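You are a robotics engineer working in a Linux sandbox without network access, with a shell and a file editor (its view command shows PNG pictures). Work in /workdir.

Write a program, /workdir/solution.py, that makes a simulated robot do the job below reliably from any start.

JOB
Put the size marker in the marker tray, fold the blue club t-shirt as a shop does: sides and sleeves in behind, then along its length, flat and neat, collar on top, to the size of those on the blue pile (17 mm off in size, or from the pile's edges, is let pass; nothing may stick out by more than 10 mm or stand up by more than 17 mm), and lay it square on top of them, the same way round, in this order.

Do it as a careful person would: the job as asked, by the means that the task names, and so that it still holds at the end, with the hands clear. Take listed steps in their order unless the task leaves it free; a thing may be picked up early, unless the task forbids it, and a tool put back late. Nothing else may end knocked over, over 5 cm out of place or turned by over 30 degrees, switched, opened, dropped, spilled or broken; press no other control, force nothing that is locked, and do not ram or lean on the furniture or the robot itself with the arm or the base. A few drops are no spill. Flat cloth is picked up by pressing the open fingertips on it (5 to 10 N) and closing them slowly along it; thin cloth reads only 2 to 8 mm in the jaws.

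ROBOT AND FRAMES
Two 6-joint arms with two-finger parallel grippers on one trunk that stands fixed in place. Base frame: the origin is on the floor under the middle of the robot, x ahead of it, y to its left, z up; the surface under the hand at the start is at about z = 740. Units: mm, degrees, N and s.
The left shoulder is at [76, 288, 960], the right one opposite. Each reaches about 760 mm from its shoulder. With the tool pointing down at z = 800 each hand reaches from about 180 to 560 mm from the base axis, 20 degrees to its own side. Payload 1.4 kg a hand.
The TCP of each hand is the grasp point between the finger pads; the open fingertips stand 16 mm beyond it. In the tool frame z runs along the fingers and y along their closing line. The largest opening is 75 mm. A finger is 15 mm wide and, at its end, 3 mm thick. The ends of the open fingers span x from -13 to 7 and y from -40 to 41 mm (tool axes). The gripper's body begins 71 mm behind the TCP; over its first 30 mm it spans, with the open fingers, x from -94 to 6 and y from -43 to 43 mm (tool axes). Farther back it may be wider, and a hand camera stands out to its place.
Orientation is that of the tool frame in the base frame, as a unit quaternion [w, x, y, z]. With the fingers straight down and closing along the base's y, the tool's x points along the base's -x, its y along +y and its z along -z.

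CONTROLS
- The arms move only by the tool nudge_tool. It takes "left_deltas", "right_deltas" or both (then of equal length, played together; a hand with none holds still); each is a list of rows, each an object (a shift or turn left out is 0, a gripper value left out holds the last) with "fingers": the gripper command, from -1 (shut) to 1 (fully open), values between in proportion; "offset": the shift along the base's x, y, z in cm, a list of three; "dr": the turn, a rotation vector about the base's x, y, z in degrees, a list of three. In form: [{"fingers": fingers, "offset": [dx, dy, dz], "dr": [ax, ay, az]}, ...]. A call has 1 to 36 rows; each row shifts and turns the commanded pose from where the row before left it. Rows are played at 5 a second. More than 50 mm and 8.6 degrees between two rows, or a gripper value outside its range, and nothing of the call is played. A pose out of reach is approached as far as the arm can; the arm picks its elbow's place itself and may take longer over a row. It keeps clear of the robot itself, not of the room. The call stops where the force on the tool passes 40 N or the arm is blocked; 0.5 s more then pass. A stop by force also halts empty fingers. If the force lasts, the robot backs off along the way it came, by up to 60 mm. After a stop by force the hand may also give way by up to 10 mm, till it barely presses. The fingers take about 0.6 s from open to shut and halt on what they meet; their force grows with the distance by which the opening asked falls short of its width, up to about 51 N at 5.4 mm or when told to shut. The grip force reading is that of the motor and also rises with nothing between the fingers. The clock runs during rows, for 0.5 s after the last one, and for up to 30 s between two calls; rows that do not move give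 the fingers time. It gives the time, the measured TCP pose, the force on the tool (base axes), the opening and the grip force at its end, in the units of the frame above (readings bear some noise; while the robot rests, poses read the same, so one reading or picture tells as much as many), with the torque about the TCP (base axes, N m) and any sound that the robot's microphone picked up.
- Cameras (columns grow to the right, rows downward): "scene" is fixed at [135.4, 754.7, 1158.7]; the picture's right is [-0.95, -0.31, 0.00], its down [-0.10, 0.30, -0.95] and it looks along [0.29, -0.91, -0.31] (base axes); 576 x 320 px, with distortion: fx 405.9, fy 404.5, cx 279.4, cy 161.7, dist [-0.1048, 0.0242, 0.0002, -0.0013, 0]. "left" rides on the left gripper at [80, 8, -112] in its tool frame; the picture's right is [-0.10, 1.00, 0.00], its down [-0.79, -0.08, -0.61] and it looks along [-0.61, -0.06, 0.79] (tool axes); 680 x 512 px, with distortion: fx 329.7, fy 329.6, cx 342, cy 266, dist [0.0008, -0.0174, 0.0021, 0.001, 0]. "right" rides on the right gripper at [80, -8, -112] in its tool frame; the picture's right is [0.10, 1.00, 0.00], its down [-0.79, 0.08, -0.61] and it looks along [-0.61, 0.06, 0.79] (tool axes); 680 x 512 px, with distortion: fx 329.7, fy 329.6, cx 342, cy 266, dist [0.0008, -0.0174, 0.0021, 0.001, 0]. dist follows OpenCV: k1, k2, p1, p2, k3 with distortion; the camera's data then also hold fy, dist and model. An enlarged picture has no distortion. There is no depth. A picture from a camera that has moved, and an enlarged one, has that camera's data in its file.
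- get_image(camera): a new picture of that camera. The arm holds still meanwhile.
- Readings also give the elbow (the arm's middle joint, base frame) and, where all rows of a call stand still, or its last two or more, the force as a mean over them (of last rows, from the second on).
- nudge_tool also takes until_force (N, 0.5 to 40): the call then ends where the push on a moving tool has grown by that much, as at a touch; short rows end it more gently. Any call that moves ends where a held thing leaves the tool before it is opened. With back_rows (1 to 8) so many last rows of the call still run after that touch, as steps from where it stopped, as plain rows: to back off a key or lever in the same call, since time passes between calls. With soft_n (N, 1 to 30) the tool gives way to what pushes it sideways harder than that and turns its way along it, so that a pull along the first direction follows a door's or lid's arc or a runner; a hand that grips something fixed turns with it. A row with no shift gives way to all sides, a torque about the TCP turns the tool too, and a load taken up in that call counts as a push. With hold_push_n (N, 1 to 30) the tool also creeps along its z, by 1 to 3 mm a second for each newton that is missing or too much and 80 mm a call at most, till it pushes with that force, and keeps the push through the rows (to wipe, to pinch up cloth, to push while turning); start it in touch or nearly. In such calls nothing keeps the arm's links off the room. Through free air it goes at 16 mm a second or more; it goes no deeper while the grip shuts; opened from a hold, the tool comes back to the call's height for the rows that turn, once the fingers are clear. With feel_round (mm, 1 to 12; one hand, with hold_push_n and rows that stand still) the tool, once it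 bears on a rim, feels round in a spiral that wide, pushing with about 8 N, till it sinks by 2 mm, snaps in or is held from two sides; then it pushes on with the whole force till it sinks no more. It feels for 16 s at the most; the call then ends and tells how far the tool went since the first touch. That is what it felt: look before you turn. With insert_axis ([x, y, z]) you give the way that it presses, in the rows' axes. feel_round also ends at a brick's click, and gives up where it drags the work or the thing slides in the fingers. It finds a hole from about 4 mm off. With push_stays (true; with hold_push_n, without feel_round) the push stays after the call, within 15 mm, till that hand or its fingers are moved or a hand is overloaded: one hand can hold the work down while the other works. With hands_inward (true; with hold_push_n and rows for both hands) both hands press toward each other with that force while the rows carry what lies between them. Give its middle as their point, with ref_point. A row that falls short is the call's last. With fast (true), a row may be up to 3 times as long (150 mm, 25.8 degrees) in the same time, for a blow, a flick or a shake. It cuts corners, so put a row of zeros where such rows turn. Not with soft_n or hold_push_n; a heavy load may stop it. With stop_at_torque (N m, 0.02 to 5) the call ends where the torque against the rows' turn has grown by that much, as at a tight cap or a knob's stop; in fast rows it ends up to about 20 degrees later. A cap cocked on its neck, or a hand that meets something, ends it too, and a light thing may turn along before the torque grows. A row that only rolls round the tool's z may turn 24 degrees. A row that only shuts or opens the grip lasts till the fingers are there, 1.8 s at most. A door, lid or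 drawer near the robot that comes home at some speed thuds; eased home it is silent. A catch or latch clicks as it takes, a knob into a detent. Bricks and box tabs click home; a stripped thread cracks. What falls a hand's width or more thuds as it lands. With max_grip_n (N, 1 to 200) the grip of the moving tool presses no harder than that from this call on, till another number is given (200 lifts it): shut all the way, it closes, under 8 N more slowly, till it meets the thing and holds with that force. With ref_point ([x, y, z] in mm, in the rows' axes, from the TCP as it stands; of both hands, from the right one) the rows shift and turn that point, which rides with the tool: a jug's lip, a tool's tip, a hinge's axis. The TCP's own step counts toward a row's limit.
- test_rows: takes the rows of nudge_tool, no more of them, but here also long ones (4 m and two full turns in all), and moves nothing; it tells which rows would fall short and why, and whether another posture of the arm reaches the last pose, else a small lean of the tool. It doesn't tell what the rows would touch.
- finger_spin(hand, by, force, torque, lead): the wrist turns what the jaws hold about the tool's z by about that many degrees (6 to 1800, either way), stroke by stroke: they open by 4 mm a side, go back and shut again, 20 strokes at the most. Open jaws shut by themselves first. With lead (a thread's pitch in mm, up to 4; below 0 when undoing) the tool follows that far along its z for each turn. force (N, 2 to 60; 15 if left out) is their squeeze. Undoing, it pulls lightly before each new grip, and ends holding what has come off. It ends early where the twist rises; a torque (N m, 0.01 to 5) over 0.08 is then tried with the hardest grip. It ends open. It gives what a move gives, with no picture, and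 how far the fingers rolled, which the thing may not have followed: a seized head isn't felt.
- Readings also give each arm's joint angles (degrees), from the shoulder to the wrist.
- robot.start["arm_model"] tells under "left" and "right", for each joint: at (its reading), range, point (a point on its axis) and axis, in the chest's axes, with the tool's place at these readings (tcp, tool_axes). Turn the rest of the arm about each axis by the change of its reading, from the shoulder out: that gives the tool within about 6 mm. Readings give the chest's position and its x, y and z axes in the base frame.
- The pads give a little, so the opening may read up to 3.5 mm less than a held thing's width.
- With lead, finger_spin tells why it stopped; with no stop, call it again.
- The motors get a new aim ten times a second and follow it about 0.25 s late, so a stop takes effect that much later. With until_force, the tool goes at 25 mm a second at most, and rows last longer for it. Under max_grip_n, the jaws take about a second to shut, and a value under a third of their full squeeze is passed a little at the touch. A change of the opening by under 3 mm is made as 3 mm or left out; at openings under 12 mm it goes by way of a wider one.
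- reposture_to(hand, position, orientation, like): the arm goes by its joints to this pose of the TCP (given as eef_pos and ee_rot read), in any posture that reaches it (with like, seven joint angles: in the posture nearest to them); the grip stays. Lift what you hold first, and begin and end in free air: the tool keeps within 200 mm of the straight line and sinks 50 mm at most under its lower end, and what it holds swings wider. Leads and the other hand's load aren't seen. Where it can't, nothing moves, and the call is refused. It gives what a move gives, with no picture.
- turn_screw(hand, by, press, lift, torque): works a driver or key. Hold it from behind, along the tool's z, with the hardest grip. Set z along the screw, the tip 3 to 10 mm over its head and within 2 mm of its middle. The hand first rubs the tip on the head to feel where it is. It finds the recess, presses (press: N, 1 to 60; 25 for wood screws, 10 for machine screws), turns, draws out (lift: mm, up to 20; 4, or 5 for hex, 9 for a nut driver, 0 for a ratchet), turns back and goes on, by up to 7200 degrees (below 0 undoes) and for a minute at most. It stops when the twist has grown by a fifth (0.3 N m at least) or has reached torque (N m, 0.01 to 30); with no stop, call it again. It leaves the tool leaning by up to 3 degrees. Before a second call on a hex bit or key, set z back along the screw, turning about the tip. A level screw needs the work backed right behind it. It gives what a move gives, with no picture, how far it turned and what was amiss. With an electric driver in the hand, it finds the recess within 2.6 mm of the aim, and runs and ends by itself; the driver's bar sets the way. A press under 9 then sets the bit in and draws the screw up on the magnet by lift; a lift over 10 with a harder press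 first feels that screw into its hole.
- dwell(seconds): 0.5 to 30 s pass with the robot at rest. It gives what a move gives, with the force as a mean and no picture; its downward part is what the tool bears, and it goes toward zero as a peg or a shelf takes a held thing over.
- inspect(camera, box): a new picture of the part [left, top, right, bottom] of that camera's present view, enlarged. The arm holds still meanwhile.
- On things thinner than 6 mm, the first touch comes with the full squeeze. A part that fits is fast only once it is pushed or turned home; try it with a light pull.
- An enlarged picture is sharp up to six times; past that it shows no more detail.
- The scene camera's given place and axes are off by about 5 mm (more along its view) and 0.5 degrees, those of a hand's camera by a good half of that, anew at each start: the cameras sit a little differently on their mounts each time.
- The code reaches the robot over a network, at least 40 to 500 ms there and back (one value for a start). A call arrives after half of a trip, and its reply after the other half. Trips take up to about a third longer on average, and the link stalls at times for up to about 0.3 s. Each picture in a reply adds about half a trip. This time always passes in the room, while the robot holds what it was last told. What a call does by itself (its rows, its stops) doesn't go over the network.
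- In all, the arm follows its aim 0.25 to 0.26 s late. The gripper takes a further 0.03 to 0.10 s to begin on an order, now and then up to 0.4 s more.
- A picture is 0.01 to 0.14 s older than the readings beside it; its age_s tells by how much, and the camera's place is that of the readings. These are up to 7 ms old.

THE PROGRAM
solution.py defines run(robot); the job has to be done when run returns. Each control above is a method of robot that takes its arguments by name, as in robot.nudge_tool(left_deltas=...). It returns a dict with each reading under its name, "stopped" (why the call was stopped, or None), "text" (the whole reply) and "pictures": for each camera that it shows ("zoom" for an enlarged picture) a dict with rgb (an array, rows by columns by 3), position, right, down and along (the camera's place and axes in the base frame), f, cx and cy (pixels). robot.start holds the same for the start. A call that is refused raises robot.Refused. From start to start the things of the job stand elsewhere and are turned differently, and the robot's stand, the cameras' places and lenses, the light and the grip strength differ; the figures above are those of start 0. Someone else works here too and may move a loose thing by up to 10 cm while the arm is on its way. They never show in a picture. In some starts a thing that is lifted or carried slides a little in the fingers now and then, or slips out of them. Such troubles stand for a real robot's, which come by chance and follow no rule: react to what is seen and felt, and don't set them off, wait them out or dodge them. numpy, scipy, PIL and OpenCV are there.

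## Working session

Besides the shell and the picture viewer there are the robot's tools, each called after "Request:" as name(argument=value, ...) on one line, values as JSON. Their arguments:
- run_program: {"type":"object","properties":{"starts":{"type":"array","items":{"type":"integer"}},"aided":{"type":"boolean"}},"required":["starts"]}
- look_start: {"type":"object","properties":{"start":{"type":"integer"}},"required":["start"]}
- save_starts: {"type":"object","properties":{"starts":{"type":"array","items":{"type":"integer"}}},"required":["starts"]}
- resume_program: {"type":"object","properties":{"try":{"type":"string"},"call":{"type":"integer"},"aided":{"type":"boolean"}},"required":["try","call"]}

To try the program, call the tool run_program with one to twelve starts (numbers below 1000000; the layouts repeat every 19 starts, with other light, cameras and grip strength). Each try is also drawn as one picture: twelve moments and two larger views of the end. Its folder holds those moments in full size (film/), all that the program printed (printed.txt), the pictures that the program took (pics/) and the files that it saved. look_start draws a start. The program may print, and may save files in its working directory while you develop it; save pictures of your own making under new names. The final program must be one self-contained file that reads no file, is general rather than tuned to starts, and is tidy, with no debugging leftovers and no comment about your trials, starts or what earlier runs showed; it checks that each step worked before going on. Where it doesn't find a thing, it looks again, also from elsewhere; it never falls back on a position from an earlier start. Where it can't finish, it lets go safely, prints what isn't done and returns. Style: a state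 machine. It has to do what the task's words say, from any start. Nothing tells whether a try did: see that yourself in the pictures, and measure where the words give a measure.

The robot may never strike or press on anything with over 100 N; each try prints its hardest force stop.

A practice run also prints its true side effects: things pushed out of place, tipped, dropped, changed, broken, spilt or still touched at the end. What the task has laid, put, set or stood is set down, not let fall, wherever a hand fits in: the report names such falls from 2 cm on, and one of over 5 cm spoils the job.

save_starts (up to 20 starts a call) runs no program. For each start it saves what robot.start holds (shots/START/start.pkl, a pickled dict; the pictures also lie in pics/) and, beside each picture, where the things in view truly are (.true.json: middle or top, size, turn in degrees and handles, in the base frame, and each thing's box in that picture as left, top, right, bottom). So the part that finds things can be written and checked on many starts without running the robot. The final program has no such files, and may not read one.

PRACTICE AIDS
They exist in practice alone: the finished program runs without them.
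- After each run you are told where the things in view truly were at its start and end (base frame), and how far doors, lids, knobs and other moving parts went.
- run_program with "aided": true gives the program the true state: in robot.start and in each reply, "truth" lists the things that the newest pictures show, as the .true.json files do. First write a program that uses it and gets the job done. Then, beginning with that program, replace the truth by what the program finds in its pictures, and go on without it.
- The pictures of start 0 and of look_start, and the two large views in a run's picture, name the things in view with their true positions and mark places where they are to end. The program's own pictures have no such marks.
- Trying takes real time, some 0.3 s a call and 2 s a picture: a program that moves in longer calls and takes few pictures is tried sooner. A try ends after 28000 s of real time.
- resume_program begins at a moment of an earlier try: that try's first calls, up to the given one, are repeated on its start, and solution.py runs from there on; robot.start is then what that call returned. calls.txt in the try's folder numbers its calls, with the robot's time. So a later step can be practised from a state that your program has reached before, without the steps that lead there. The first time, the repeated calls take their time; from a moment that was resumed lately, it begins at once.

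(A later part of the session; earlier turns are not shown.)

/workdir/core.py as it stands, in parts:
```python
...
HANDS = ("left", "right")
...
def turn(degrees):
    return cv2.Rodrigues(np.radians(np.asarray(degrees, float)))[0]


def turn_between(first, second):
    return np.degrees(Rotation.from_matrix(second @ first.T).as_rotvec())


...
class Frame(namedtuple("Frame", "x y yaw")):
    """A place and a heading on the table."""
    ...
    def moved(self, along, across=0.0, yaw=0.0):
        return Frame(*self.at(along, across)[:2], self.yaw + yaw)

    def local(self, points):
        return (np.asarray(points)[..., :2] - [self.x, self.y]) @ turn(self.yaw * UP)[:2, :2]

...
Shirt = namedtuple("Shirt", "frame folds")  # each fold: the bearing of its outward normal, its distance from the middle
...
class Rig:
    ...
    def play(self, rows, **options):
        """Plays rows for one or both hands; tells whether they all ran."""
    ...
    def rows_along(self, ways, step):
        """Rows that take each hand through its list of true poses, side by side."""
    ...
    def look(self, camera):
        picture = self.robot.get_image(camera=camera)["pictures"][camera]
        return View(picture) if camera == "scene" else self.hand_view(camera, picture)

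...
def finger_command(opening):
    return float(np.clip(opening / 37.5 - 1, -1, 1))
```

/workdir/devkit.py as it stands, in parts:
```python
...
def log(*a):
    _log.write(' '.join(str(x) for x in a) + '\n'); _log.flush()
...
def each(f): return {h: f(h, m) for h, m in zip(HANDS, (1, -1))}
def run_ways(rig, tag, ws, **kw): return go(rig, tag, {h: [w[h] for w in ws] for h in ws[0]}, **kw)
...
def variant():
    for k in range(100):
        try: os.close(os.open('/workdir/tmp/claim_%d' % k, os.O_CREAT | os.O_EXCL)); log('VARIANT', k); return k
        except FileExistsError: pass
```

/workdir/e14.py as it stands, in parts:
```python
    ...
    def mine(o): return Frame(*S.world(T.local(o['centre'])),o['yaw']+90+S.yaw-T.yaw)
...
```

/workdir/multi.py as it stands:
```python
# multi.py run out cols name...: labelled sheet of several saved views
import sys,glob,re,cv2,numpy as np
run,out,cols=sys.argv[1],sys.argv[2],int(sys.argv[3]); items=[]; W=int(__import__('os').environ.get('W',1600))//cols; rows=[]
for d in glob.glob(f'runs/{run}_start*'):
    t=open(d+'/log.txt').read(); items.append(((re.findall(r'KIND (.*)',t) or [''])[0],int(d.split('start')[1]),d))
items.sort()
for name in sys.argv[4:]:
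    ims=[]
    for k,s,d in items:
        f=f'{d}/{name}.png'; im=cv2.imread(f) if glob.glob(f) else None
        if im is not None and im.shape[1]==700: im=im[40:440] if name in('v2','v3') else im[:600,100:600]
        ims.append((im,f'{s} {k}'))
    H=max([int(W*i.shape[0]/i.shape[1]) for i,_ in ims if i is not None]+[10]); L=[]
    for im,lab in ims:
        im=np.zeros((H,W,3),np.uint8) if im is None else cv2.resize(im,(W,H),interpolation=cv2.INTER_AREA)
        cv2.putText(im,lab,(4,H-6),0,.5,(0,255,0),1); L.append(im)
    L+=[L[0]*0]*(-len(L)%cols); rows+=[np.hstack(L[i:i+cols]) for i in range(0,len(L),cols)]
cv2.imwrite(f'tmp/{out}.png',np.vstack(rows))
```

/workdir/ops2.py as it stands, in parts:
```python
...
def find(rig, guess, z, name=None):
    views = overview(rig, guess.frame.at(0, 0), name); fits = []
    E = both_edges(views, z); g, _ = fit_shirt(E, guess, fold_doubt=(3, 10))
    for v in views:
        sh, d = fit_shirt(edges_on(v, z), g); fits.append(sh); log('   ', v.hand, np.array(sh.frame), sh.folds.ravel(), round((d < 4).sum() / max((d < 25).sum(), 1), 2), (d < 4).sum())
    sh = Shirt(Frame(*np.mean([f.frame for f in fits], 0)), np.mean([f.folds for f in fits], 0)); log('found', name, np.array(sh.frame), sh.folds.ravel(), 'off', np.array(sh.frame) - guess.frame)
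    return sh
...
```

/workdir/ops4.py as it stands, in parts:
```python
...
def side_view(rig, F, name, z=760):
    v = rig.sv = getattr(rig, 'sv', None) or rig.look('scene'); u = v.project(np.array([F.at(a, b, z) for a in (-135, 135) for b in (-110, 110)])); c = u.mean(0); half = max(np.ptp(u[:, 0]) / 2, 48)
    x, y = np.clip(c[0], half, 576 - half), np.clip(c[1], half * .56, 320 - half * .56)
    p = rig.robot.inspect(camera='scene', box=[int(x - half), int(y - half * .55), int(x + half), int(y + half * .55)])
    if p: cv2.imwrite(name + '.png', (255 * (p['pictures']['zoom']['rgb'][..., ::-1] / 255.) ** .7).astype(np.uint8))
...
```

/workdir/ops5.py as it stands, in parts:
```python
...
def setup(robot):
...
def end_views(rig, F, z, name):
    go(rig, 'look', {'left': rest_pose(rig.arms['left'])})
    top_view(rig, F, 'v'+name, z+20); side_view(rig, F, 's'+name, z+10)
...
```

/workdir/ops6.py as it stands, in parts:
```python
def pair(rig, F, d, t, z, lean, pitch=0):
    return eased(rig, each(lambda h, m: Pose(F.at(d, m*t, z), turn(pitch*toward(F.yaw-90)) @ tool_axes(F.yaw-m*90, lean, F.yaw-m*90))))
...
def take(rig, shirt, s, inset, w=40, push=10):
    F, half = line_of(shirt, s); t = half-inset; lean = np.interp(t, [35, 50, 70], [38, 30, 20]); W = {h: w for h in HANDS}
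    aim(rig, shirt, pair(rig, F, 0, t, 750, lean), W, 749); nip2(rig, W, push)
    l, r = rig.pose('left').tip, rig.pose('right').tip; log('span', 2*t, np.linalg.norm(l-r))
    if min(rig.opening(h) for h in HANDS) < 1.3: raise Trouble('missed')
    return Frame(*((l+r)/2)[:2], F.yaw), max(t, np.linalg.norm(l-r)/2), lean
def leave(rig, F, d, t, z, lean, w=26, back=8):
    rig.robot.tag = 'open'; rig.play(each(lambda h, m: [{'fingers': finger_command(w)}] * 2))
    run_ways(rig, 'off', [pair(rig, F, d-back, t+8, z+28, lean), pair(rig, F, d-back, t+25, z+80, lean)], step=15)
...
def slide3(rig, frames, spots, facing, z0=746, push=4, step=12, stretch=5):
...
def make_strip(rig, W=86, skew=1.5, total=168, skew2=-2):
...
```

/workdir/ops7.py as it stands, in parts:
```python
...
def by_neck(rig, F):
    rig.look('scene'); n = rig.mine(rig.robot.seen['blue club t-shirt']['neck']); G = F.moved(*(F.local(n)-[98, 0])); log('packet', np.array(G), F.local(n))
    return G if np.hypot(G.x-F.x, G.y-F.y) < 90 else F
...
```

View /workdir/tmp/c.png

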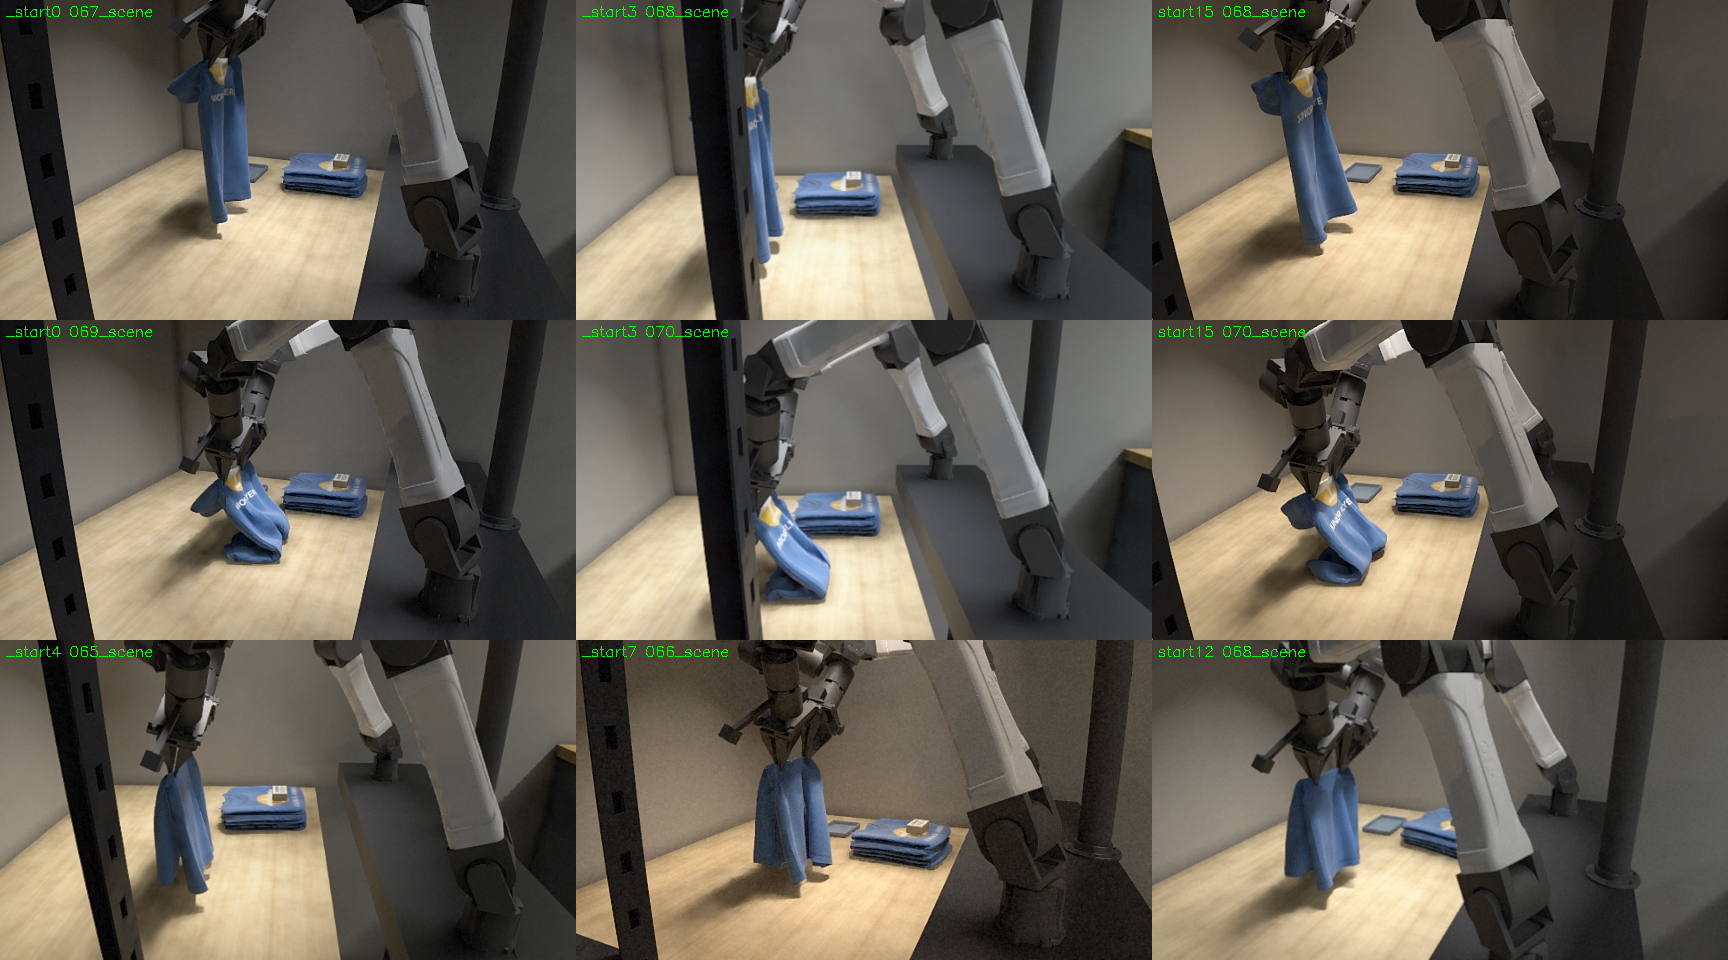

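```bash
cd /workdir
cat > ops9.py <<'E'
def merged(rows, n):
    out = []
    for i in range(0, len(rows), n):
        R = np.eye(3)
        for r in rows[i:i+n]: R = turn(r['dr']) @ R
        out.append({'offset': list(np.sum([r['offset'] for r in rows[i:i+n]], 0)), 'dr': list(turn_between(np.eye(3), R))})
    return out
def halveK2(rig, shirt, inset=45, S0=-28, h=190, fwd=30, step=45, fast=0, pull=3):
    F, t, lean = take(rig, shirt, S0, inset); tips(rig, F)
    def at(d, z, pitch=0, p=pull): return pair(rig, F, d, t+p, 745+z, lean, pitch)
    e = fwd-h-12
    run_ways(rig, 'lift', [at(0, 25)], step=20)
    ws = [at(fwd*.5, 110, 4), at(fwd, h, 8), at(fwd-40, h-12, 8), at(fwd-120, h-85, 4), at(e+15, 45)]
    if fast:
        rows = rig.rows_along({k: [w[k] for w in ws] for k in HANDS}, 40); rig.robot.tag = 'fast'
        rig.play({k: merged(rows[k], fast) for k in HANDS}, fast=True)
    else: run_ways(rig, 'swing', ws, step=step)
    run_ways(rig, 'lay', [at(e, 18, 0, 0)], step=16)
    leave(rig, F, e, t, 761, lean)
    return F.moved(e+98)
def tips(rig, F, tag='tips'):
    rig.look('scene'); o = rig.robot.seen['blue club t-shirt']; c = F.local(rig.mine(np.array(o['own_corners']))); n = F.local(rig.mine(np.array(o['neck'])))
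    log(tag, np.round(c.ravel()).astype(int), 'neck', np.round(n).astype(int), 'top', o['top_z']); return c[:2, 0].mean()
def halveC(rig, shirt, sp=140, inset=45, w=52, xt=505, short=50, pull=4, step=20, end_pitch=0):
    F, t, lean = take(rig, shirt, sp, inset, w, 12); tips(rig, F); L = 226+sp-20; d0 = xt-F.x; over = 227-sp
    def at(d, z, pitch=0, p=pull): return pair(rig, F, d, t+p, 741+z, lean, pitch)
    run_ways(rig, 'lift', [at(-2, 35), at(d0*.3-10, 150, 8), at(d0-10, 280, 18), at(d0, L+22, 25)], step=26)
    tips(rig, F.moved(d0), 'hang'); side_view(rig, F.moved(d0), 's4a', 830)
    H = L-170
    run_ways(rig, 'lay', [at(d0-30, L-8, 22), at(d0-90, L-55, 14), at(d0-175, L-135, 6), at(d0-215, H, 0)], step=step)
    hem = d0+tips(rig, F.moved(d0), 'laid'); side_view(rig, F.moved(d0-120), 's4b', 790)
    if not -70 < hem-d0 < 40: hem = d0-20
    e = hem+short-over-20; xf = hem-165
    run_ways(rig, 'fold', [at(xf-10, H, 0), at(xf+(e-xf)*.4, H*.88, end_pitch*.4), at(xf+(e-xf)*.8, H*.55, end_pitch*.8), at(e+8, 65, end_pitch), at(e+6, 45, end_pitch), at(e, 28, end_pitch*.5, 0)], step=16)
    tips(rig, F.moved(e), 'down'); side_view(rig, F.moved(e-30), 's4c', 770)
    rig.robot.tag = 'open'; rig.play(each(lambda h, m: [{'fingers': finger_command(w*.8)}] * 2))
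    run_ways(rig, 'off', [at(e+4, 55, 0, 6), at(e+4, 120, 0, 25)], step=15)
    return F.moved(e+20+over-114)
E
cat > e20.py <<'E'
def run(robot):
    V=variant(); rig=setup(robot)
    kind,kw=[('C',dict(sp=125)),('C',dict(sp=145)),('C',dict(sp=165)),('K',dict(h=190)),('K',dict(h=190,fast=2)),('K',dict(h=190,inset=58)),
             ('C',dict(sp=125,end_pitch=20)),('C',dict(sp=145,end_pitch=20)),('C',dict(sp=150,inset=35)),('K',dict(h=170,S0=-38)),('K',dict(h=200,fast=3)),('K',dict(h=175,inset=58,S0=-38))][V%12]
    log('KIND',kind,*[f'{k[0]}{v}' for k,v in kw.items()])
    sh=make_strip(rig,**(dict(W=86,skew=0,total=166,skew2=1) if kind=='K' else dict(W=85,skew=2,total=166,skew2=-3)))
    goal=Frame({'K':max(475,rig.edge+255),'C':max(408,rig.edge+195)}[kind],20,2)
    slide3(rig,[sh.frame,Frame((sh.frame.x+goal.x)/2+20,sh.frame.y-10,30),goal],{'left':np.array((130,35)),'right':np.array((-110,-35))},{'left':-40,'right':-20})
    sh=find(rig,Shirt(goal._replace(yaw=6),sh.folds),749,'v4'); tips(rig,sh.frame,'strip')
    F=by_neck(rig,{'K':halveK2,'C':halveC}[kind](rig,sh,**kw)); tips(rig,F,'end')
    end_views(rig,F,740,'5')
E
./mk.sh ops2.py ops3.py ops4.py ops5.py ops6.py ops7.py ops9.py e20.py; cat fake.py | head -60; for v in 1 4; do python3 fake.py 7,4 $v; grep -E "tight|check|eased|Error" tmp/dry/log.txt | cut -c1-150 | tail -22; done; rm -f tmp/claim_*
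```

```text
# dry run of solution.py against a kinematic stand-in (no cloth): catches typos and tight poses
import sys, os, pickle, json, numpy as np
from scipy.spatial.transform import Rotation
class Fake:
    class Refused(Exception): pass
    def __init__(s, i):
        s.start = pickle.load(open(f'/workdir/shots/{i}/start.pkl', 'rb')); s.st = {k: v for k, v in s.start.items() if k != 'pictures'}; s.st['text'] = ''; s.st['stopped'] = None
        s.start['truth'] = [o for c in ['scene', 'left', 'right'] for o in json.load(open(f'/workdir/shots/{i}/pics/000_{c}.true.json'))['things']]; s.st.pop('truth', None)
    def nudge_tool(s, **kw):
        for h in ('left', 'right'):
            for r in kw.get(h + '_deltas', []):
                assert np.linalg.norm(r.get('offset', [0])) <= 5 and np.linalg.norm(r.get('dr', [0])) <= 8.6
                s.st[h + '_eef_pos'] = np.add(s.st[h + '_eef_pos'], 10 * np.array(r.get('offset', [0, 0, 0])))
                w, x, y, z = s.st[h + '_ee_rot']; q = (Rotation.from_rotvec(np.radians(r.get('dr', [0, 0, 0]))) * Rotation.from_quat([x, y, z, w])).as_quat(); s.st[h + '_ee_rot'] = [q[3], *q[:3]]
                if 'fingers' in r: s.st[h + '_gripper_width'] = max(3, (r['fingers'] + 1) * 37.5)
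        return dict(s.st)
    def dwell(s, **kw): return dict(s.st)
    def get_image(s, camera): return {'pictures': {camera: s.start['pictures'][camera]}}
    def inspect(s, **kw): return {}
os.makedirs('/workdir/tmp/dry', exist_ok=True); os.chdir('/workdir/tmp/dry'); open('log.txt', 'w')
G = {}; exec(open('/workdir/solution.py').read(), G); G['variant'] = lambda: int(sys.argv[2]) if len(sys.argv) > 2 else 0
G['calibrated'] = lambda rig: setattr(rig,'key','state.pkl') or G['shirt_truth'](G['truth'](rig.robot.start, 'blue club t-shirt'))
G['fit_shirt'] = lambda e, sh, **k: (G['Shirt'](sh.frame, np.array(sh.folds, float).reshape(-1, 2)), np.zeros(5))
G['true_shirt'] = lambda rig: (np.array([[520, 60.], [520, 0]]), np.array([510, 30.]))
for i in map(int, sys.argv[1].split(',')): G['log']('=== layout', i); G['run'](Fake(i))
   check [ 13.3  12.2 203.1  52.9]
   check [ 11.1  10.3 101.   34.5]
   check [ 12.3  10.8 237.6  97.2]
   check [10.3 31.7 99.1 45.5]
   check [ 13.3  12.2 203.1  52.9]
   check [11.9 10.4 92.9 91.4]Traceback (most recent call last):
  File "/workdir/fake.py", line 25, in <module>
    for i in map(int, sys.argv[1].split(',')): G['log']('=== layout', i); G['run'](Fake(i))
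                                                                          ~~~~~~~~^^^^^^^^^
  File "<string>", line 1119, in run
  File "<string>", line 1087, in halveK2
  File "<string>", line 427, in play
  File "<string>", line 612, in f
  File "/workdir/fake.py", line 12, in nudge_tool
    assert np.linalg.norm(r.get('offset', [0])) <= 5 and np.linalg.norm(r.get('dr', [0])) <= 8.6
           ^^^^^^^^^^^^^^^^^^^^^^^^^^^^^^^^^^^^^^^^^^^^^^^^^^^^^^^^^^^^^^^^^^^^^^^^^^^^^^^^^^^^^
AssertionError
```

```bash
cd /workdir; sed -i "s/<= 5 and np.linalg.norm(r.get('dr', \[0\])) <= 8.6/<= 5*(3 if kw.get('fast') else 1) and np.linalg.norm(r.get('dr', [0])) <= 8.6*(3 if kw.get('fast') else 1)/" fake.py; for v in 2 10; do python3 fake.py 7,4 $v; grep -E "tight|check|eased|Error" tmp/dry/log.txt | cut -c1-150 | tail -22; done; rm -f tmp/claim_*
```

```text
   check [ 13.3  12.2 203.1  52.9]
   check [ 11.1  10.3 101.   34.5]
   check [ 12.3  10.8 237.6  97.2]
   check [10.3 31.7 99.1 45.5]
     eased [ 0.   0.   0.   4.  -8.3 -4.1] 0.0
     eased [ 0.   0.   0.   3.7 -8.3 -4.1] 0.0
   check [ 13.3  12.2 203.1  52.9]
   check [11.9 10.4 92.9 91.4]
   check [ 12.3  10.8 237.6  97.2]
   check [11.4 30.8 92.8 98.3]
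```

Request:
run_program(starts=[0,2,3,4,7,9,12,14,15,18,28,34], aided=true)

```text
start 0: the program ran to its end; ended at 127 s after 70 calls; force stops 0; side effects: none; picture: runs/024_start0/film.png
truly, at the start (base frame, mm): size marker middle [284.0, -279.0, 812.0], turned -88.0 degrees; tray top [555.0, -275.0, 744.0], turned -90.0 degrees; blue club t-shirt middle [505.0, 131.0, 742.0], its own corners (two of the hem, then the upper outer ends) [[273.0, 297.0, 742.0], [274.0, -36.0, 742.0], [621.0, -121.0, 743.0], [619.0, 384.0, 743.0]], the middle of its top edge [708.0, 132.0, 742.0], 100% lying open; folded club t-shirt middle [330.0, -278.0, 792.0], turned -88.0 degrees; folded club t-shirt middle [337.0, -271.0, 771.0], turned -87.0 degrees; folded club t-shirt middle [331.0, -279.0, 750.0], turned -90.0 degrees; marker tray middle [555.0, -275.0, 748.0], turned -90.0 degrees
truly, at the end (base frame, mm): size marker middle [284.0, -279.0, 812.0], turned -88.0 degrees; tray top [555.0, -275.0, 744.0], turned -90.0 degrees; blue club t-shirt middle [372.0, 20.0, 758.0], its own corners (two of the hem, then the upper outer ends) [[464.0, 104.0, 753.0], [474.0, -42.0, 751.0], [391.0, 60.0, 782.0], [396.0, -39.0, 769.0]], the middle of its top edge [395.0, 20.0, 750.0], 26% lying open; folded club t-shirt middle [330.0, -278.0, 792.0], turned -88.0 degrees; folded club t-shirt middle [337.0, -271.0, 771.0], turned -87.0 degrees; folded club t-shirt middle [331.0, -279.0, 750.0], turned -90.0 degrees; marker tray middle [555.0, -275.0, 748.0], turned -90.0 degrees

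start 2: the program ran to its end; ended at 119 s after 64 calls; force stops 0; side effects: none; picture: runs/024_start2/film.png
truly, at the start (base frame, mm): size marker middle [253.0, -257.0, 812.0], turned -92.0 degrees; tray top [505.0, -275.0, 744.0], turned -90.0 degrees; blue club t-shirt middle [412.0, 132.0, 742.0], its own corners (two of the hem, then the upper outer ends) [[180.0, 298.0, 742.0], [181.0, -35.0, 742.0], [528.0, -120.0, 743.0], [526.0, 385.0, 743.0]], the middle of its top edge [615.0, 133.0, 742.0], 100% lying open; folded club t-shirt middle [299.0, -260.0, 792.0], turned -92.0 degrees; folded club t-shirt middle [304.0, -256.0, 771.0], turned -91.0 degrees; folded club t-shirt middle [298.0, -264.0, 750.0], turned -94.0 degrees; marker tray middle [505.0, -275.0, 748.0], turned -90.0 degrees
truly, at the end (base frame, mm): size marker middle [253.0, -257.0, 812.0], turned -92.0 degrees; tray top [505.0, -275.0, 744.0], turned -90.0 degrees; blue club t-shirt middle [383.0, 54.0, 754.0], its own corners (two of the hem, then the upper outer ends) [[442.0, 123.0, 747.0], [446.0, -8.0, 742.0], [433.0, 28.0, 750.0], [469.0, 42.0, 741.0]], the middle of its top edge [508.0, 37.0, 742.0], 34% lying open; folded club t-shirt middle [299.0, -260.0, 792.0], turned -92.0 degrees; folded club t-shirt middle [304.0, -256.0, 771.0], turned -91.0 degrees; folded club t-shirt middle [298.0, -264.0, 750.0], turned -94.0 degrees; marker tray middle [505.0, -275.0, 748.0], turned -90.0 degrees

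start 3: the program ran to its end; ended at 130 s after 71 calls; force stops 0; side effects: none; picture: runs/024_start3/film.png
truly, at the start (base frame, mm): size marker middle [292.0, -254.0, 812.0], turned -92.0 degrees; tray top [555.0, -325.0, 744.0], turned -90.0 degrees; blue club t-shirt middle [484.0, 123.0, 742.0], its own corners (two of the hem, then the upper outer ends) [[275.0, 318.0, 742.0], [234.0, -13.0, 742.0], [566.0, -141.0, 743.0], [629.0, 359.0, 743.0]], the middle of its top edge [685.0, 98.0, 742.0], 100% lying open; folded club t-shirt middle [337.0, -256.0, 792.0], turned -92.0 degrees; folded club t-shirt middle [343.0, -252.0, 771.0], turned -90.0 degrees; folded club t-shirt middle [337.0, -260.0, 750.0], turned -93.0 degrees; marker tray middle [555.0, -325.0, 748.0], turned -90.0 degrees
truly, at the end (base frame, mm): size marker middle [292.0, -254.0, 812.0], turned -92.0 degrees; tray top [555.0, -325.0, 744.0], turned -90.0 degrees; blue club t-shirt middle [365.0, 48.0, 760.0], its own corners (two of the hem, then the upper outer ends) [[457.0, 144.0, 745.0], [434.0, -7.0, 742.0], [312.0, -71.0, 741.0], [366.0, 18.0, 756.0]], the middle of its top edge [436.0, 36.0, 761.0], 32% lying open; folded club t-shirt middle [337.0, -256.0, 792.0], turned -92.0 degrees; folded club t-shirt middle [343.0, -252.0, 771.0], turned -90.0 degrees; folded club t-shirt middle [337.0, -260.0, 750.0], turned -93.0 degrees

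start 4: the program ran to its end; ended at 126 s after 69 calls; force stops 0; side effects: none; picture: runs/024_start4/film.png
truly, at the start (base frame, mm): size marker middle [328.0, -300.0, 812.0], turned -87.0 degrees; tray top [605.0, -375.0, 744.0], turned -90.0 degrees; blue club t-shirt middle [513.0, 96.0, 742.0], its own corners (two of the hem, then the upper outer ends) [[259.0, 225.0, 742.0], [309.0, -104.0, 742.0], [665.0, -136.0, 743.0], [588.0, 363.0, 743.0]], the middle of its top edge [714.0, 127.0, 742.0], 100% lying open; folded club t-shirt middle [373.0, -299.0, 792.0], turned -87.0 degrees; folded club t-shirt middle [381.0, -291.0, 771.0], turned -86.0 degrees; folded club t-shirt middle [376.0, -300.0, 750.0], turned -89.0 degrees; marker tray middle [605.0, -375.0, 748.0], turned -90.0 degrees
truly, at the end (base frame, mm): size marker middle [328.0, -300.0, 812.0], turned -87.0 degrees; tray top [605.0, -375.0, 744.0], turned -90.0 degrees; blue club t-shirt middle [362.0, 23.0, 763.0], its own corners (two of the hem, then the upper outer ends) [[467.0, 89.0, 746.0], [437.0, -20.0, 742.0], [391.0, 60.0, 778.0], [373.0, -26.0, 766.0]], the middle of its top edge [397.0, 17.0, 764.0], 21% lying open; folded club t-shirt middle [373.0, -299.0, 792.0], turned -87.0 degrees; folded club t-shirt middle [381.0, -291.0, 771.0], turned -86.0 degrees; folded club t-shirt middle [376.0, -300.0, 750.0], turned -89.0 degrees

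start 7: the program ran to its end; ended at 136 s after 71 calls; force stops 0; side effects: none; picture: runs/024_start7/film.png
truly, at the start (base frame, mm): size marker middle [295.0, -206.0, 812.0], turned -95.0 degrees; tray top [555.0, -325.0, 744.0], turned -90.0 degrees; blue club t-shirt middle [477.0, 132.0, 742.0], its own corners (two of the hem, then the upper outer ends) [[234.0, 281.0, 742.0], [259.0, -51.0, 742.0], [610.0, -111.0, 743.0], [573.0, 393.0, 743.0]], the middle of its top edge [679.0, 148.0, 742.0], 100% lying open; folded club t-shirt middle [340.0, -211.0, 792.0], turned -95.0 degrees; folded club t-shirt middle [346.0, -209.0, 771.0], turned -94.0 degrees; folded club t-shirt middle [340.0, -217.0, 750.0], turned -96.0 degrees; marker tray middle [555.0, -325.0, 748.0], turned -90.0 degrees
truly, at the end (base frame, mm): size marker middle [295.0, -206.0, 812.0], turned -95.0 degrees; tray top [555.0, -325.0, 744.0], turned -90.0 degrees; blue club t-shirt middle [374.0, 26.0, 759.0], its own corners (two of the hem, then the upper outer ends) [[475.0, 70.0, 754.0], [467.0, -13.0, 760.0], [398.0, 69.0, 772.0], [400.0, -31.0, 771.0]], the middle of its top edge [400.0, 26.0, 755.0], 22% lying open; folded club t-shirt middle [340.0, -211.0, 792.0], turned -95.0 degrees; folded club t-shirt middle [346.0, -209.0, 771.0], turned -94.0 degrees; folded club t-shirt middle [340.0, -217.0, 750.0], turned -96.0 degrees

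start 9: the program ran to its end; ended at 124 s after 65 calls; force stops 0; side effects: none; picture: runs/024_start9/film.png
truly, at the start (base frame, mm): size marker middle [297.0, -262.0, 812.0], turned -86.0 degrees; tray top [555.0, -325.0, 744.0], turned -90.0 degrees; blue club t-shirt middle [500.0, 104.0, 742.0], its own corners (two of the hem, then the upper outer ends) [[292.0, 299.0, 742.0], [249.0, -31.0, 742.0], [581.0, -161.0, 743.0], [647.0, 339.0, 743.0]], the middle of its top edge [701.0, 78.0, 742.0], 100% lying open; folded club t-shirt middle [342.0, -259.0, 792.0], turned -85.0 degrees; folded club t-shirt middle [349.0, -250.0, 771.0], turned -84.0 degrees; folded club t-shirt middle [344.0, -258.0, 750.0], turned -87.0 degrees; marker tray middle [555.0, -325.0, 748.0], turned -90.0 degrees
truly, at the end (base frame, mm): size marker middle [297.0, -262.0, 812.0], turned -86.0 degrees; tray top [555.0, -325.0, 744.0], turned -90.0 degrees; blue club t-shirt middle [374.0, 34.0, 752.0], its own corners (two of the hem, then the upper outer ends) [[446.0, 100.0, 742.0], [450.0, -24.0, 745.0], [434.0, 57.0, 751.0], [438.0, 22.0, 746.0]], the middle of its top edge [500.0, 31.0, 742.0], 32% lying open; folded club t-shirt middle [342.0, -259.0, 792.0], turned -85.0 degrees; folded club t-shirt middle [349.0, -250.0, 771.0], turned -84.0 degrees; folded club t-shirt middle [344.0, -258.0, 750.0], turned -87.0 degrees

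start 12: the program crashed; ended at 110 s after 49 calls; force stops 0; side effects: cs tee is still touched; picture: runs/024_start12/film.png
truly, at the start (base frame, mm): size marker middle [303.0, -279.0, 812.0], turned -105.0 degrees; tray top [555.0, -325.0, 744.0], turned -90.0 degrees; blue club t-shirt middle [525.0, 110.0, 742.0], its own corners (two of the hem, then the upper outer ends) [[274.0, 245.0, 742.0], [317.0, -86.0, 742.0], [672.0, -126.0, 743.0], [606.0, 375.0, 743.0]], the middle of its top edge [726.0, 136.0, 742.0], 100% lying open; folded club t-shirt middle [346.0, -291.0, 792.0], turned -105.0 degrees; folded club t-shirt middle [352.0, -293.0, 771.0], turned -104.0 degrees; folded club t-shirt middle [344.0, -296.0, 750.0], turned -106.0 degrees; marker tray middle [555.0, -325.0, 748.0], turned -90.0 degrees
truly, at the end (base frame, mm): size marker middle [303.0, -279.0, 812.0], turned -105.0 degrees; tray top [555.0, -325.0, 744.0], turned -90.0 degrees; blue club t-shirt middle [439.0, 21.0, 747.0], its own corners (two of the hem, then the upper outer ends) [[223.0, 8.0, 741.0], [214.0, -28.0, 741.0], [543.0, 62.0, 744.0], [565.0, -24.0, 740.0]], the middle of its top edge [615.0, 51.0, 742.0], 47% lying open; marker tray middle [555.0, -325.0, 748.0], turned -90.0 degrees; folded club t-shirt middle [352.0, -293.0, 771.0], turned -104.0 degrees; folded club t-shirt middle [346.0, -291.0, 792.0], turned -105.0 degrees; folded club t-shirt middle [344.0, -296.0, 750.0], turned -106.0 degrees
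Traceback (most recent call last):
  File "solution.py", line 1119, in run
    F=by_neck(rig,{'K':halveK2,'C':halveC}[kind](rig,sh,**kw)); tips(rig,F,'end')
                  ~~~~~~~~~~~~~~~~~~~~~~~~~~~~~~^^^^^^^^^^^^^
  File "solution.py", line 1096, in halveC
    F, t, lean = take(rig, shirt, sp, inset, w, 12); tips(rig, F); L = 226+sp-20; d0 = xt-F.x; over = 227-sp
                 ~~~~^^^^^^^^^^^^^^^^^^^^^^^^^^^^^^
  File "solution.py", line 966, in take
    if min(rig.opening(h) for h in HANDS) < 1.3: raise Trouble('missed')
                                                 ^^^^^^^^^^^^^^^^^^^^^^^
<run_path>.Trouble: missed

start 14: the program ran to its end; ended at 119 s after 64 calls; force stops 0; side effects: none; picture: runs/024_start14/film.png
truly, at the start (base frame, mm): size marker middle [348.0, -388.0, 812.0], turned -96.0 degrees; tray top [605.0, -375.0, 744.0], turned -90.0 degrees; blue club t-shirt middle [530.0, 53.0, 742.0], its own corners (two of the hem, then the upper outer ends) [[273.0, 177.0, 742.0], [331.0, -151.0, 742.0], [686.0, -176.0, 743.0], [600.0, 321.0, 743.0]], the middle of its top edge [730.0, 88.0, 742.0], 100% lying open; folded club t-shirt middle [393.0, -393.0, 792.0], turned -96.0 degrees; folded club t-shirt middle [399.0, -393.0, 771.0], turned -95.0 degrees; folded club t-shirt middle [393.0, -400.0, 750.0], turned -97.0 degrees; marker tray middle [605.0, -375.0, 748.0], turned -90.0 degrees
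truly, at the end (base frame, mm): size marker middle [348.0, -388.0, 812.0], turned -96.0 degrees; tray top [605.0, -375.0, 744.0], turned -90.0 degrees; blue club t-shirt middle [365.0, 41.0, 756.0], its own corners (two of the hem, then the upper outer ends) [[429.0, 55.0, 742.0], [437.0, -13.0, 744.0], [414.0, 47.0, 759.0], [469.0, 45.0, 741.0]], the middle of its top edge [480.0, 37.0, 742.0], 29% lying open; folded club t-shirt middle [393.0, -393.0, 792.0], turned -96.0 degrees; folded club t-shirt middle [399.0, -393.0, 771.0], turned -95.0 degrees

start 15: the program ran to its end; ended at 141 s after 69 calls; force stops 0; side effects: none; picture: runs/024_start15/film.png
truly, at the start (base frame, mm): size marker middle [282.0, -316.0, 812.0], turned -88.0 degrees; tray top [555.0, -325.0, 744.0], turned -90.0 degrees; blue club t-shirt middle [506.0, 99.0, 742.0], its own corners (two of the hem, then the upper outer ends) [[246.0, 216.0, 742.0], [313.0, -110.0, 742.0], [669.0, -125.0, 743.0], [568.0, 369.0, 743.0]], the middle of its top edge [705.0, 140.0, 742.0], 100% lying open; folded club t-shirt middle [327.0, -315.0, 792.0], turned -88.0 degrees; folded club t-shirt middle [335.0, -307.0, 771.0], turned -86.0 degrees; folded club t-shirt middle [329.0, -316.0, 750.0], turned -89.0 degrees; marker tray middle [555.0, -325.0, 748.0], turned -90.0 degrees
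truly, at the end (base frame, mm): size marker middle [282.0, -316.0, 812.0], turned -88.0 degrees; tray top [555.0, -325.0, 744.0], turned -90.0 degrees; blue club t-shirt middle [363.0, 42.0, 763.0], its own corners (two of the hem, then the upper outer ends) [[468.0, 96.0, 742.0], [438.0, -4.0, 742.0], [389.0, 76.0, 766.0], [366.0, -5.0, 761.0]], the middle of its top edge [416.0, 41.0, 770.0], 23% lying open; folded club t-shirt middle [327.0, -315.0, 792.0], turned -88.0 degrees; folded club t-shirt middle [335.0, -307.0, 771.0], turned -86.0 degrees; folded club t-shirt middle [329.0, -316.0, 750.0], turned -89.0 degrees

start 18: the program ran to its end; ended at 129 s after 64 calls; force stops 0; side effects: none; picture: runs/024_start18/film.png
truly, at the start (base frame, mm): size marker middle [301.0, -294.0, 812.0], turned -78.0 degrees; tray top [555.0, -325.0, 744.0], turned -90.0 degrees; blue club t-shirt middle [471.0, 100.0, 742.0], its own corners (two of the hem, then the upper outer ends) [[226.0, 246.0, 742.0], [255.0, -86.0, 742.0], [608.0, -141.0, 743.0], [563.0, 362.0, 743.0]], the middle of its top edge [673.0, 118.0, 742.0], 100% lying open; folded club t-shirt middle [346.0, -286.0, 792.0], turned -78.0 degrees; folded club t-shirt middle [351.0, -275.0, 771.0], turned -77.0 degrees; folded club t-shirt middle [348.0, -282.0, 750.0], turned -80.0 degrees; marker tray middle [555.0, -325.0, 748.0], turned -90.0 degrees
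truly, at the end (base frame, mm): size marker middle [301.0, -294.0, 812.0], turned -78.0 degrees; tray top [555.0, -325.0, 744.0], turned -90.0 degrees; blue club t-shirt middle [375.0, 18.0, 752.0], its own corners (two of the hem, then the upper outer ends) [[450.0, 89.0, 742.0], [449.0, -45.0, 749.0], [433.0, 47.0, 750.0], [426.0, -26.0, 747.0]], the middle of its top edge [507.0, 22.0, 742.0], 32% lying open; folded club t-shirt middle [346.0, -286.0, 792.0], turned -78.0 degrees; folded club t-shirt middle [351.0, -275.0, 771.0], turned -77.0 degrees; folded club t-shirt middle [348.0, -282.0, 750.0], turned -80.0 degrees

start 28: the program ran to its end; ended at 110 s after 66 calls; force stops 0; side effects: none; picture: runs/024_start28/film.png
truly, at the start (base frame, mm): size marker middle [297.0, -262.0, 812.0], turned -86.0 degrees; tray top [555.0, -325.0, 744.0], turned -90.0 degrees; blue club t-shirt middle [500.0, 104.0, 742.0], its own corners (two of the hem, then the upper outer ends) [[292.0, 299.0, 742.0], [249.0, -31.0, 742.0], [581.0, -161.0, 743.0], [647.0, 339.0, 743.0]], the middle of its top edge [701.0, 78.0, 742.0], 100% lying open; folded club t-shirt middle [342.0, -259.0, 792.0], turned -85.0 degrees; folded club t-shirt middle [349.0, -250.0, 771.0], turned -84.0 degrees; folded club t-shirt middle [344.0, -258.0, 750.0], turned -87.0 degrees; marker tray middle [555.0, -325.0, 748.0], turned -90.0 degrees
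truly, at the end (base frame, mm): size marker middle [297.0, -262.0, 812.0], turned -86.0 degrees; tray top [555.0, -325.0, 744.0], turned -90.0 degrees; blue club t-shirt middle [383.0, 31.0, 753.0], its own corners (two of the hem, then the upper outer ends) [[444.0, 68.0, 743.0], [440.0, -17.0, 741.0], [436.0, 86.0, 755.0], [450.0, -12.0, 750.0]], the middle of its top edge [518.0, 28.0, 742.0], 31% lying open; folded club t-shirt middle [342.0, -259.0, 792.0], turned -85.0 degrees; folded club t-shirt middle [349.0, -250.0, 771.0], turned -84.0 degrees; folded club t-shirt middle [344.0, -258.0, 750.0], turned -87.0 degrees

start 34: the program ran to its end; ended at 108 s after 64 calls; force stops 0; side effects: none; picture: runs/024_start34/film.png
truly, at the start (base frame, mm): size marker middle [282.0, -316.0, 812.0], turned -88.0 degrees; tray top [555.0, -325.0, 744.0], turned -90.0 degrees; blue club t-shirt middle [506.0, 99.0, 742.0], its own corners (two of the hem, then the upper outer ends) [[246.0, 216.0, 742.0], [313.0, -110.0, 742.0], [669.0, -125.0, 743.0], [568.0, 369.0, 743.0]], the middle of its top edge [705.0, 140.0, 742.0], 100% lying open; folded club t-shirt middle [327.0, -315.0, 792.0], turned -88.0 degrees; folded club t-shirt middle [335.0, -307.0, 771.0], turned -86.0 degrees; folded club t-shirt middle [329.0, -316.0, 750.0], turned -89.0 degrees; marker tray middle [555.0, -325.0, 748.0], turned -90.0 degrees
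truly, at the end (base frame, mm): size marker middle [282.0, -316.0, 812.0], turned -88.0 degrees; tray top [555.0, -325.0, 744.0], turned -90.0 degrees; blue club t-shirt middle [384.0, 14.0, 753.0], its own corners (two of the hem, then the upper outer ends) [[443.0, 46.0, 744.0], [426.0, -38.0, 742.0], [439.0, 51.0, 757.0], [450.0, -25.0, 742.0]], the middle of its top edge [515.0, 24.0, 742.0], 32% lying open; folded club t-shirt middle [327.0, -315.0, 792.0], turned -88.0 degrees; folded club t-shirt middle [335.0, -307.0, 771.0], turned -86.0 degrees; folded club t-shirt middle [329.0, -316.0, 750.0], turned -89.0 degrees; marker tray middle [555.0, -325.0, 748.0], turned -90.0 degrees
```

```bash
cd /workdir; W=1800 python3 multi.py 024 a 6 v5 s5; for d in runs/024_start*; do echo $d $(grep KIND $d/log.txt); grep -E "^(strip|end|span)" $d/log.txt | cut -c1-120; done
```

```text
runs/024_start0 KIND C s125
strip [-219   12 -225  -55  119   30  118  -69] neck [200  -6] top 763.0
span 99.70306133384116 84.4930766980488
end [ 68  80  68 -66  -8  41 -10 -58] neck [-7  1] top 796.0
runs/024_start12 KIND C s150 i35
strip [-215   -7 -226  -42  119   30  122  -71] neck [201  -9] top 760.0
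span 117.53278725818106 92.88229747479579
runs/024_start14 KIND K h200 f3
strip [-229   14 -215  -25  113   42  107  -77] neck [198  -1] top 770.0
span 86.32274311798426 76.02545302086149
end [ 47  19  54 -49  32  11  87   8] neck [98  0] top 788.0
runs/024_start15 KIND C s145 e20
strip [-217    9 -226  -42  123   39  119  -58] neck [200  -5] top 766.0
span 99.58200431125897 71.01801476901322
end [154  51 116 -47  74  37  44 -42] neck [98  0] top 813.0
runs/024_start18 KIND K h190 f2
strip [-226   12 -228  -63  116   44  110  -80] neck [201 -10] top 763.0
span 89.25069324185807 64.80775548693627
end [ 43  69  38 -65  25  28  15 -45] neck [98  0] top 785.0
runs/024_start2 KIND K h190
strip [-232   27 -216  -23  106   45  104  -67] neck [195   3] top 771.0
span 94.78648506861447 90.90792369760287
end [ 28  83  38 -48  24 -13  59   3] neck [98  0] top 788.0
runs/024_start28 KIND K h175 i58 S-38
strip [-219   14 -226  -36  117   61  115  -68] neck [202 -11] top 770.0
span 60.157297125264336 49.6979132702443
end [ 25  42  19 -43  18  60  29 -38] neck [98  0] top 780.0
runs/024_start3 KIND C s165
strip [-208  -12 -223  -43  125   28  126  -67] neck [201 -15] top 763.0
span 103.78444621192523 85.67833510744815
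end [126 106  93 -43 -33 -99  27 -13] neck [98  0] top 799.0
runs/024_start34 KIND K h170 S-38
strip [-223    6 -229  -65  114   41  111  -81] neck [202  -9] top 764.0
span 94.1516640878151 77.3747422721586
end [ 28  27   5 -55  24  32  30 -44] neck [98  0] top 777.0
runs/024_start4 KIND C s145
strip [-208   -6 -216  -33  125   32  124  -62] neck [202  -7] top 766.0
span 104.28169294257566 80.60847775504298
end [173  67 135 -40  95  43  71 -41] neck [98  0] top 804.0
runs/024_start7 KIND C s125 e20
strip [-219   16 -225  -39  126   33  116  -65] neck [201  -3] top 761.0
span 100.5743866585915 76.08808483091676
end [ 74  33  64 -50  -3  34  -3 -66] neck [-2 -9] top 799.0
runs/024_start9 KIND K h190 i58
strip [-222   31 -227  -57  113   64  117  -56] neck [202  -5] top 768.0
span 67.86515271185397 41.384441701570914
end [ 47  71  46 -53  33  29  36  -6] neck [98  0] top 783.0
```

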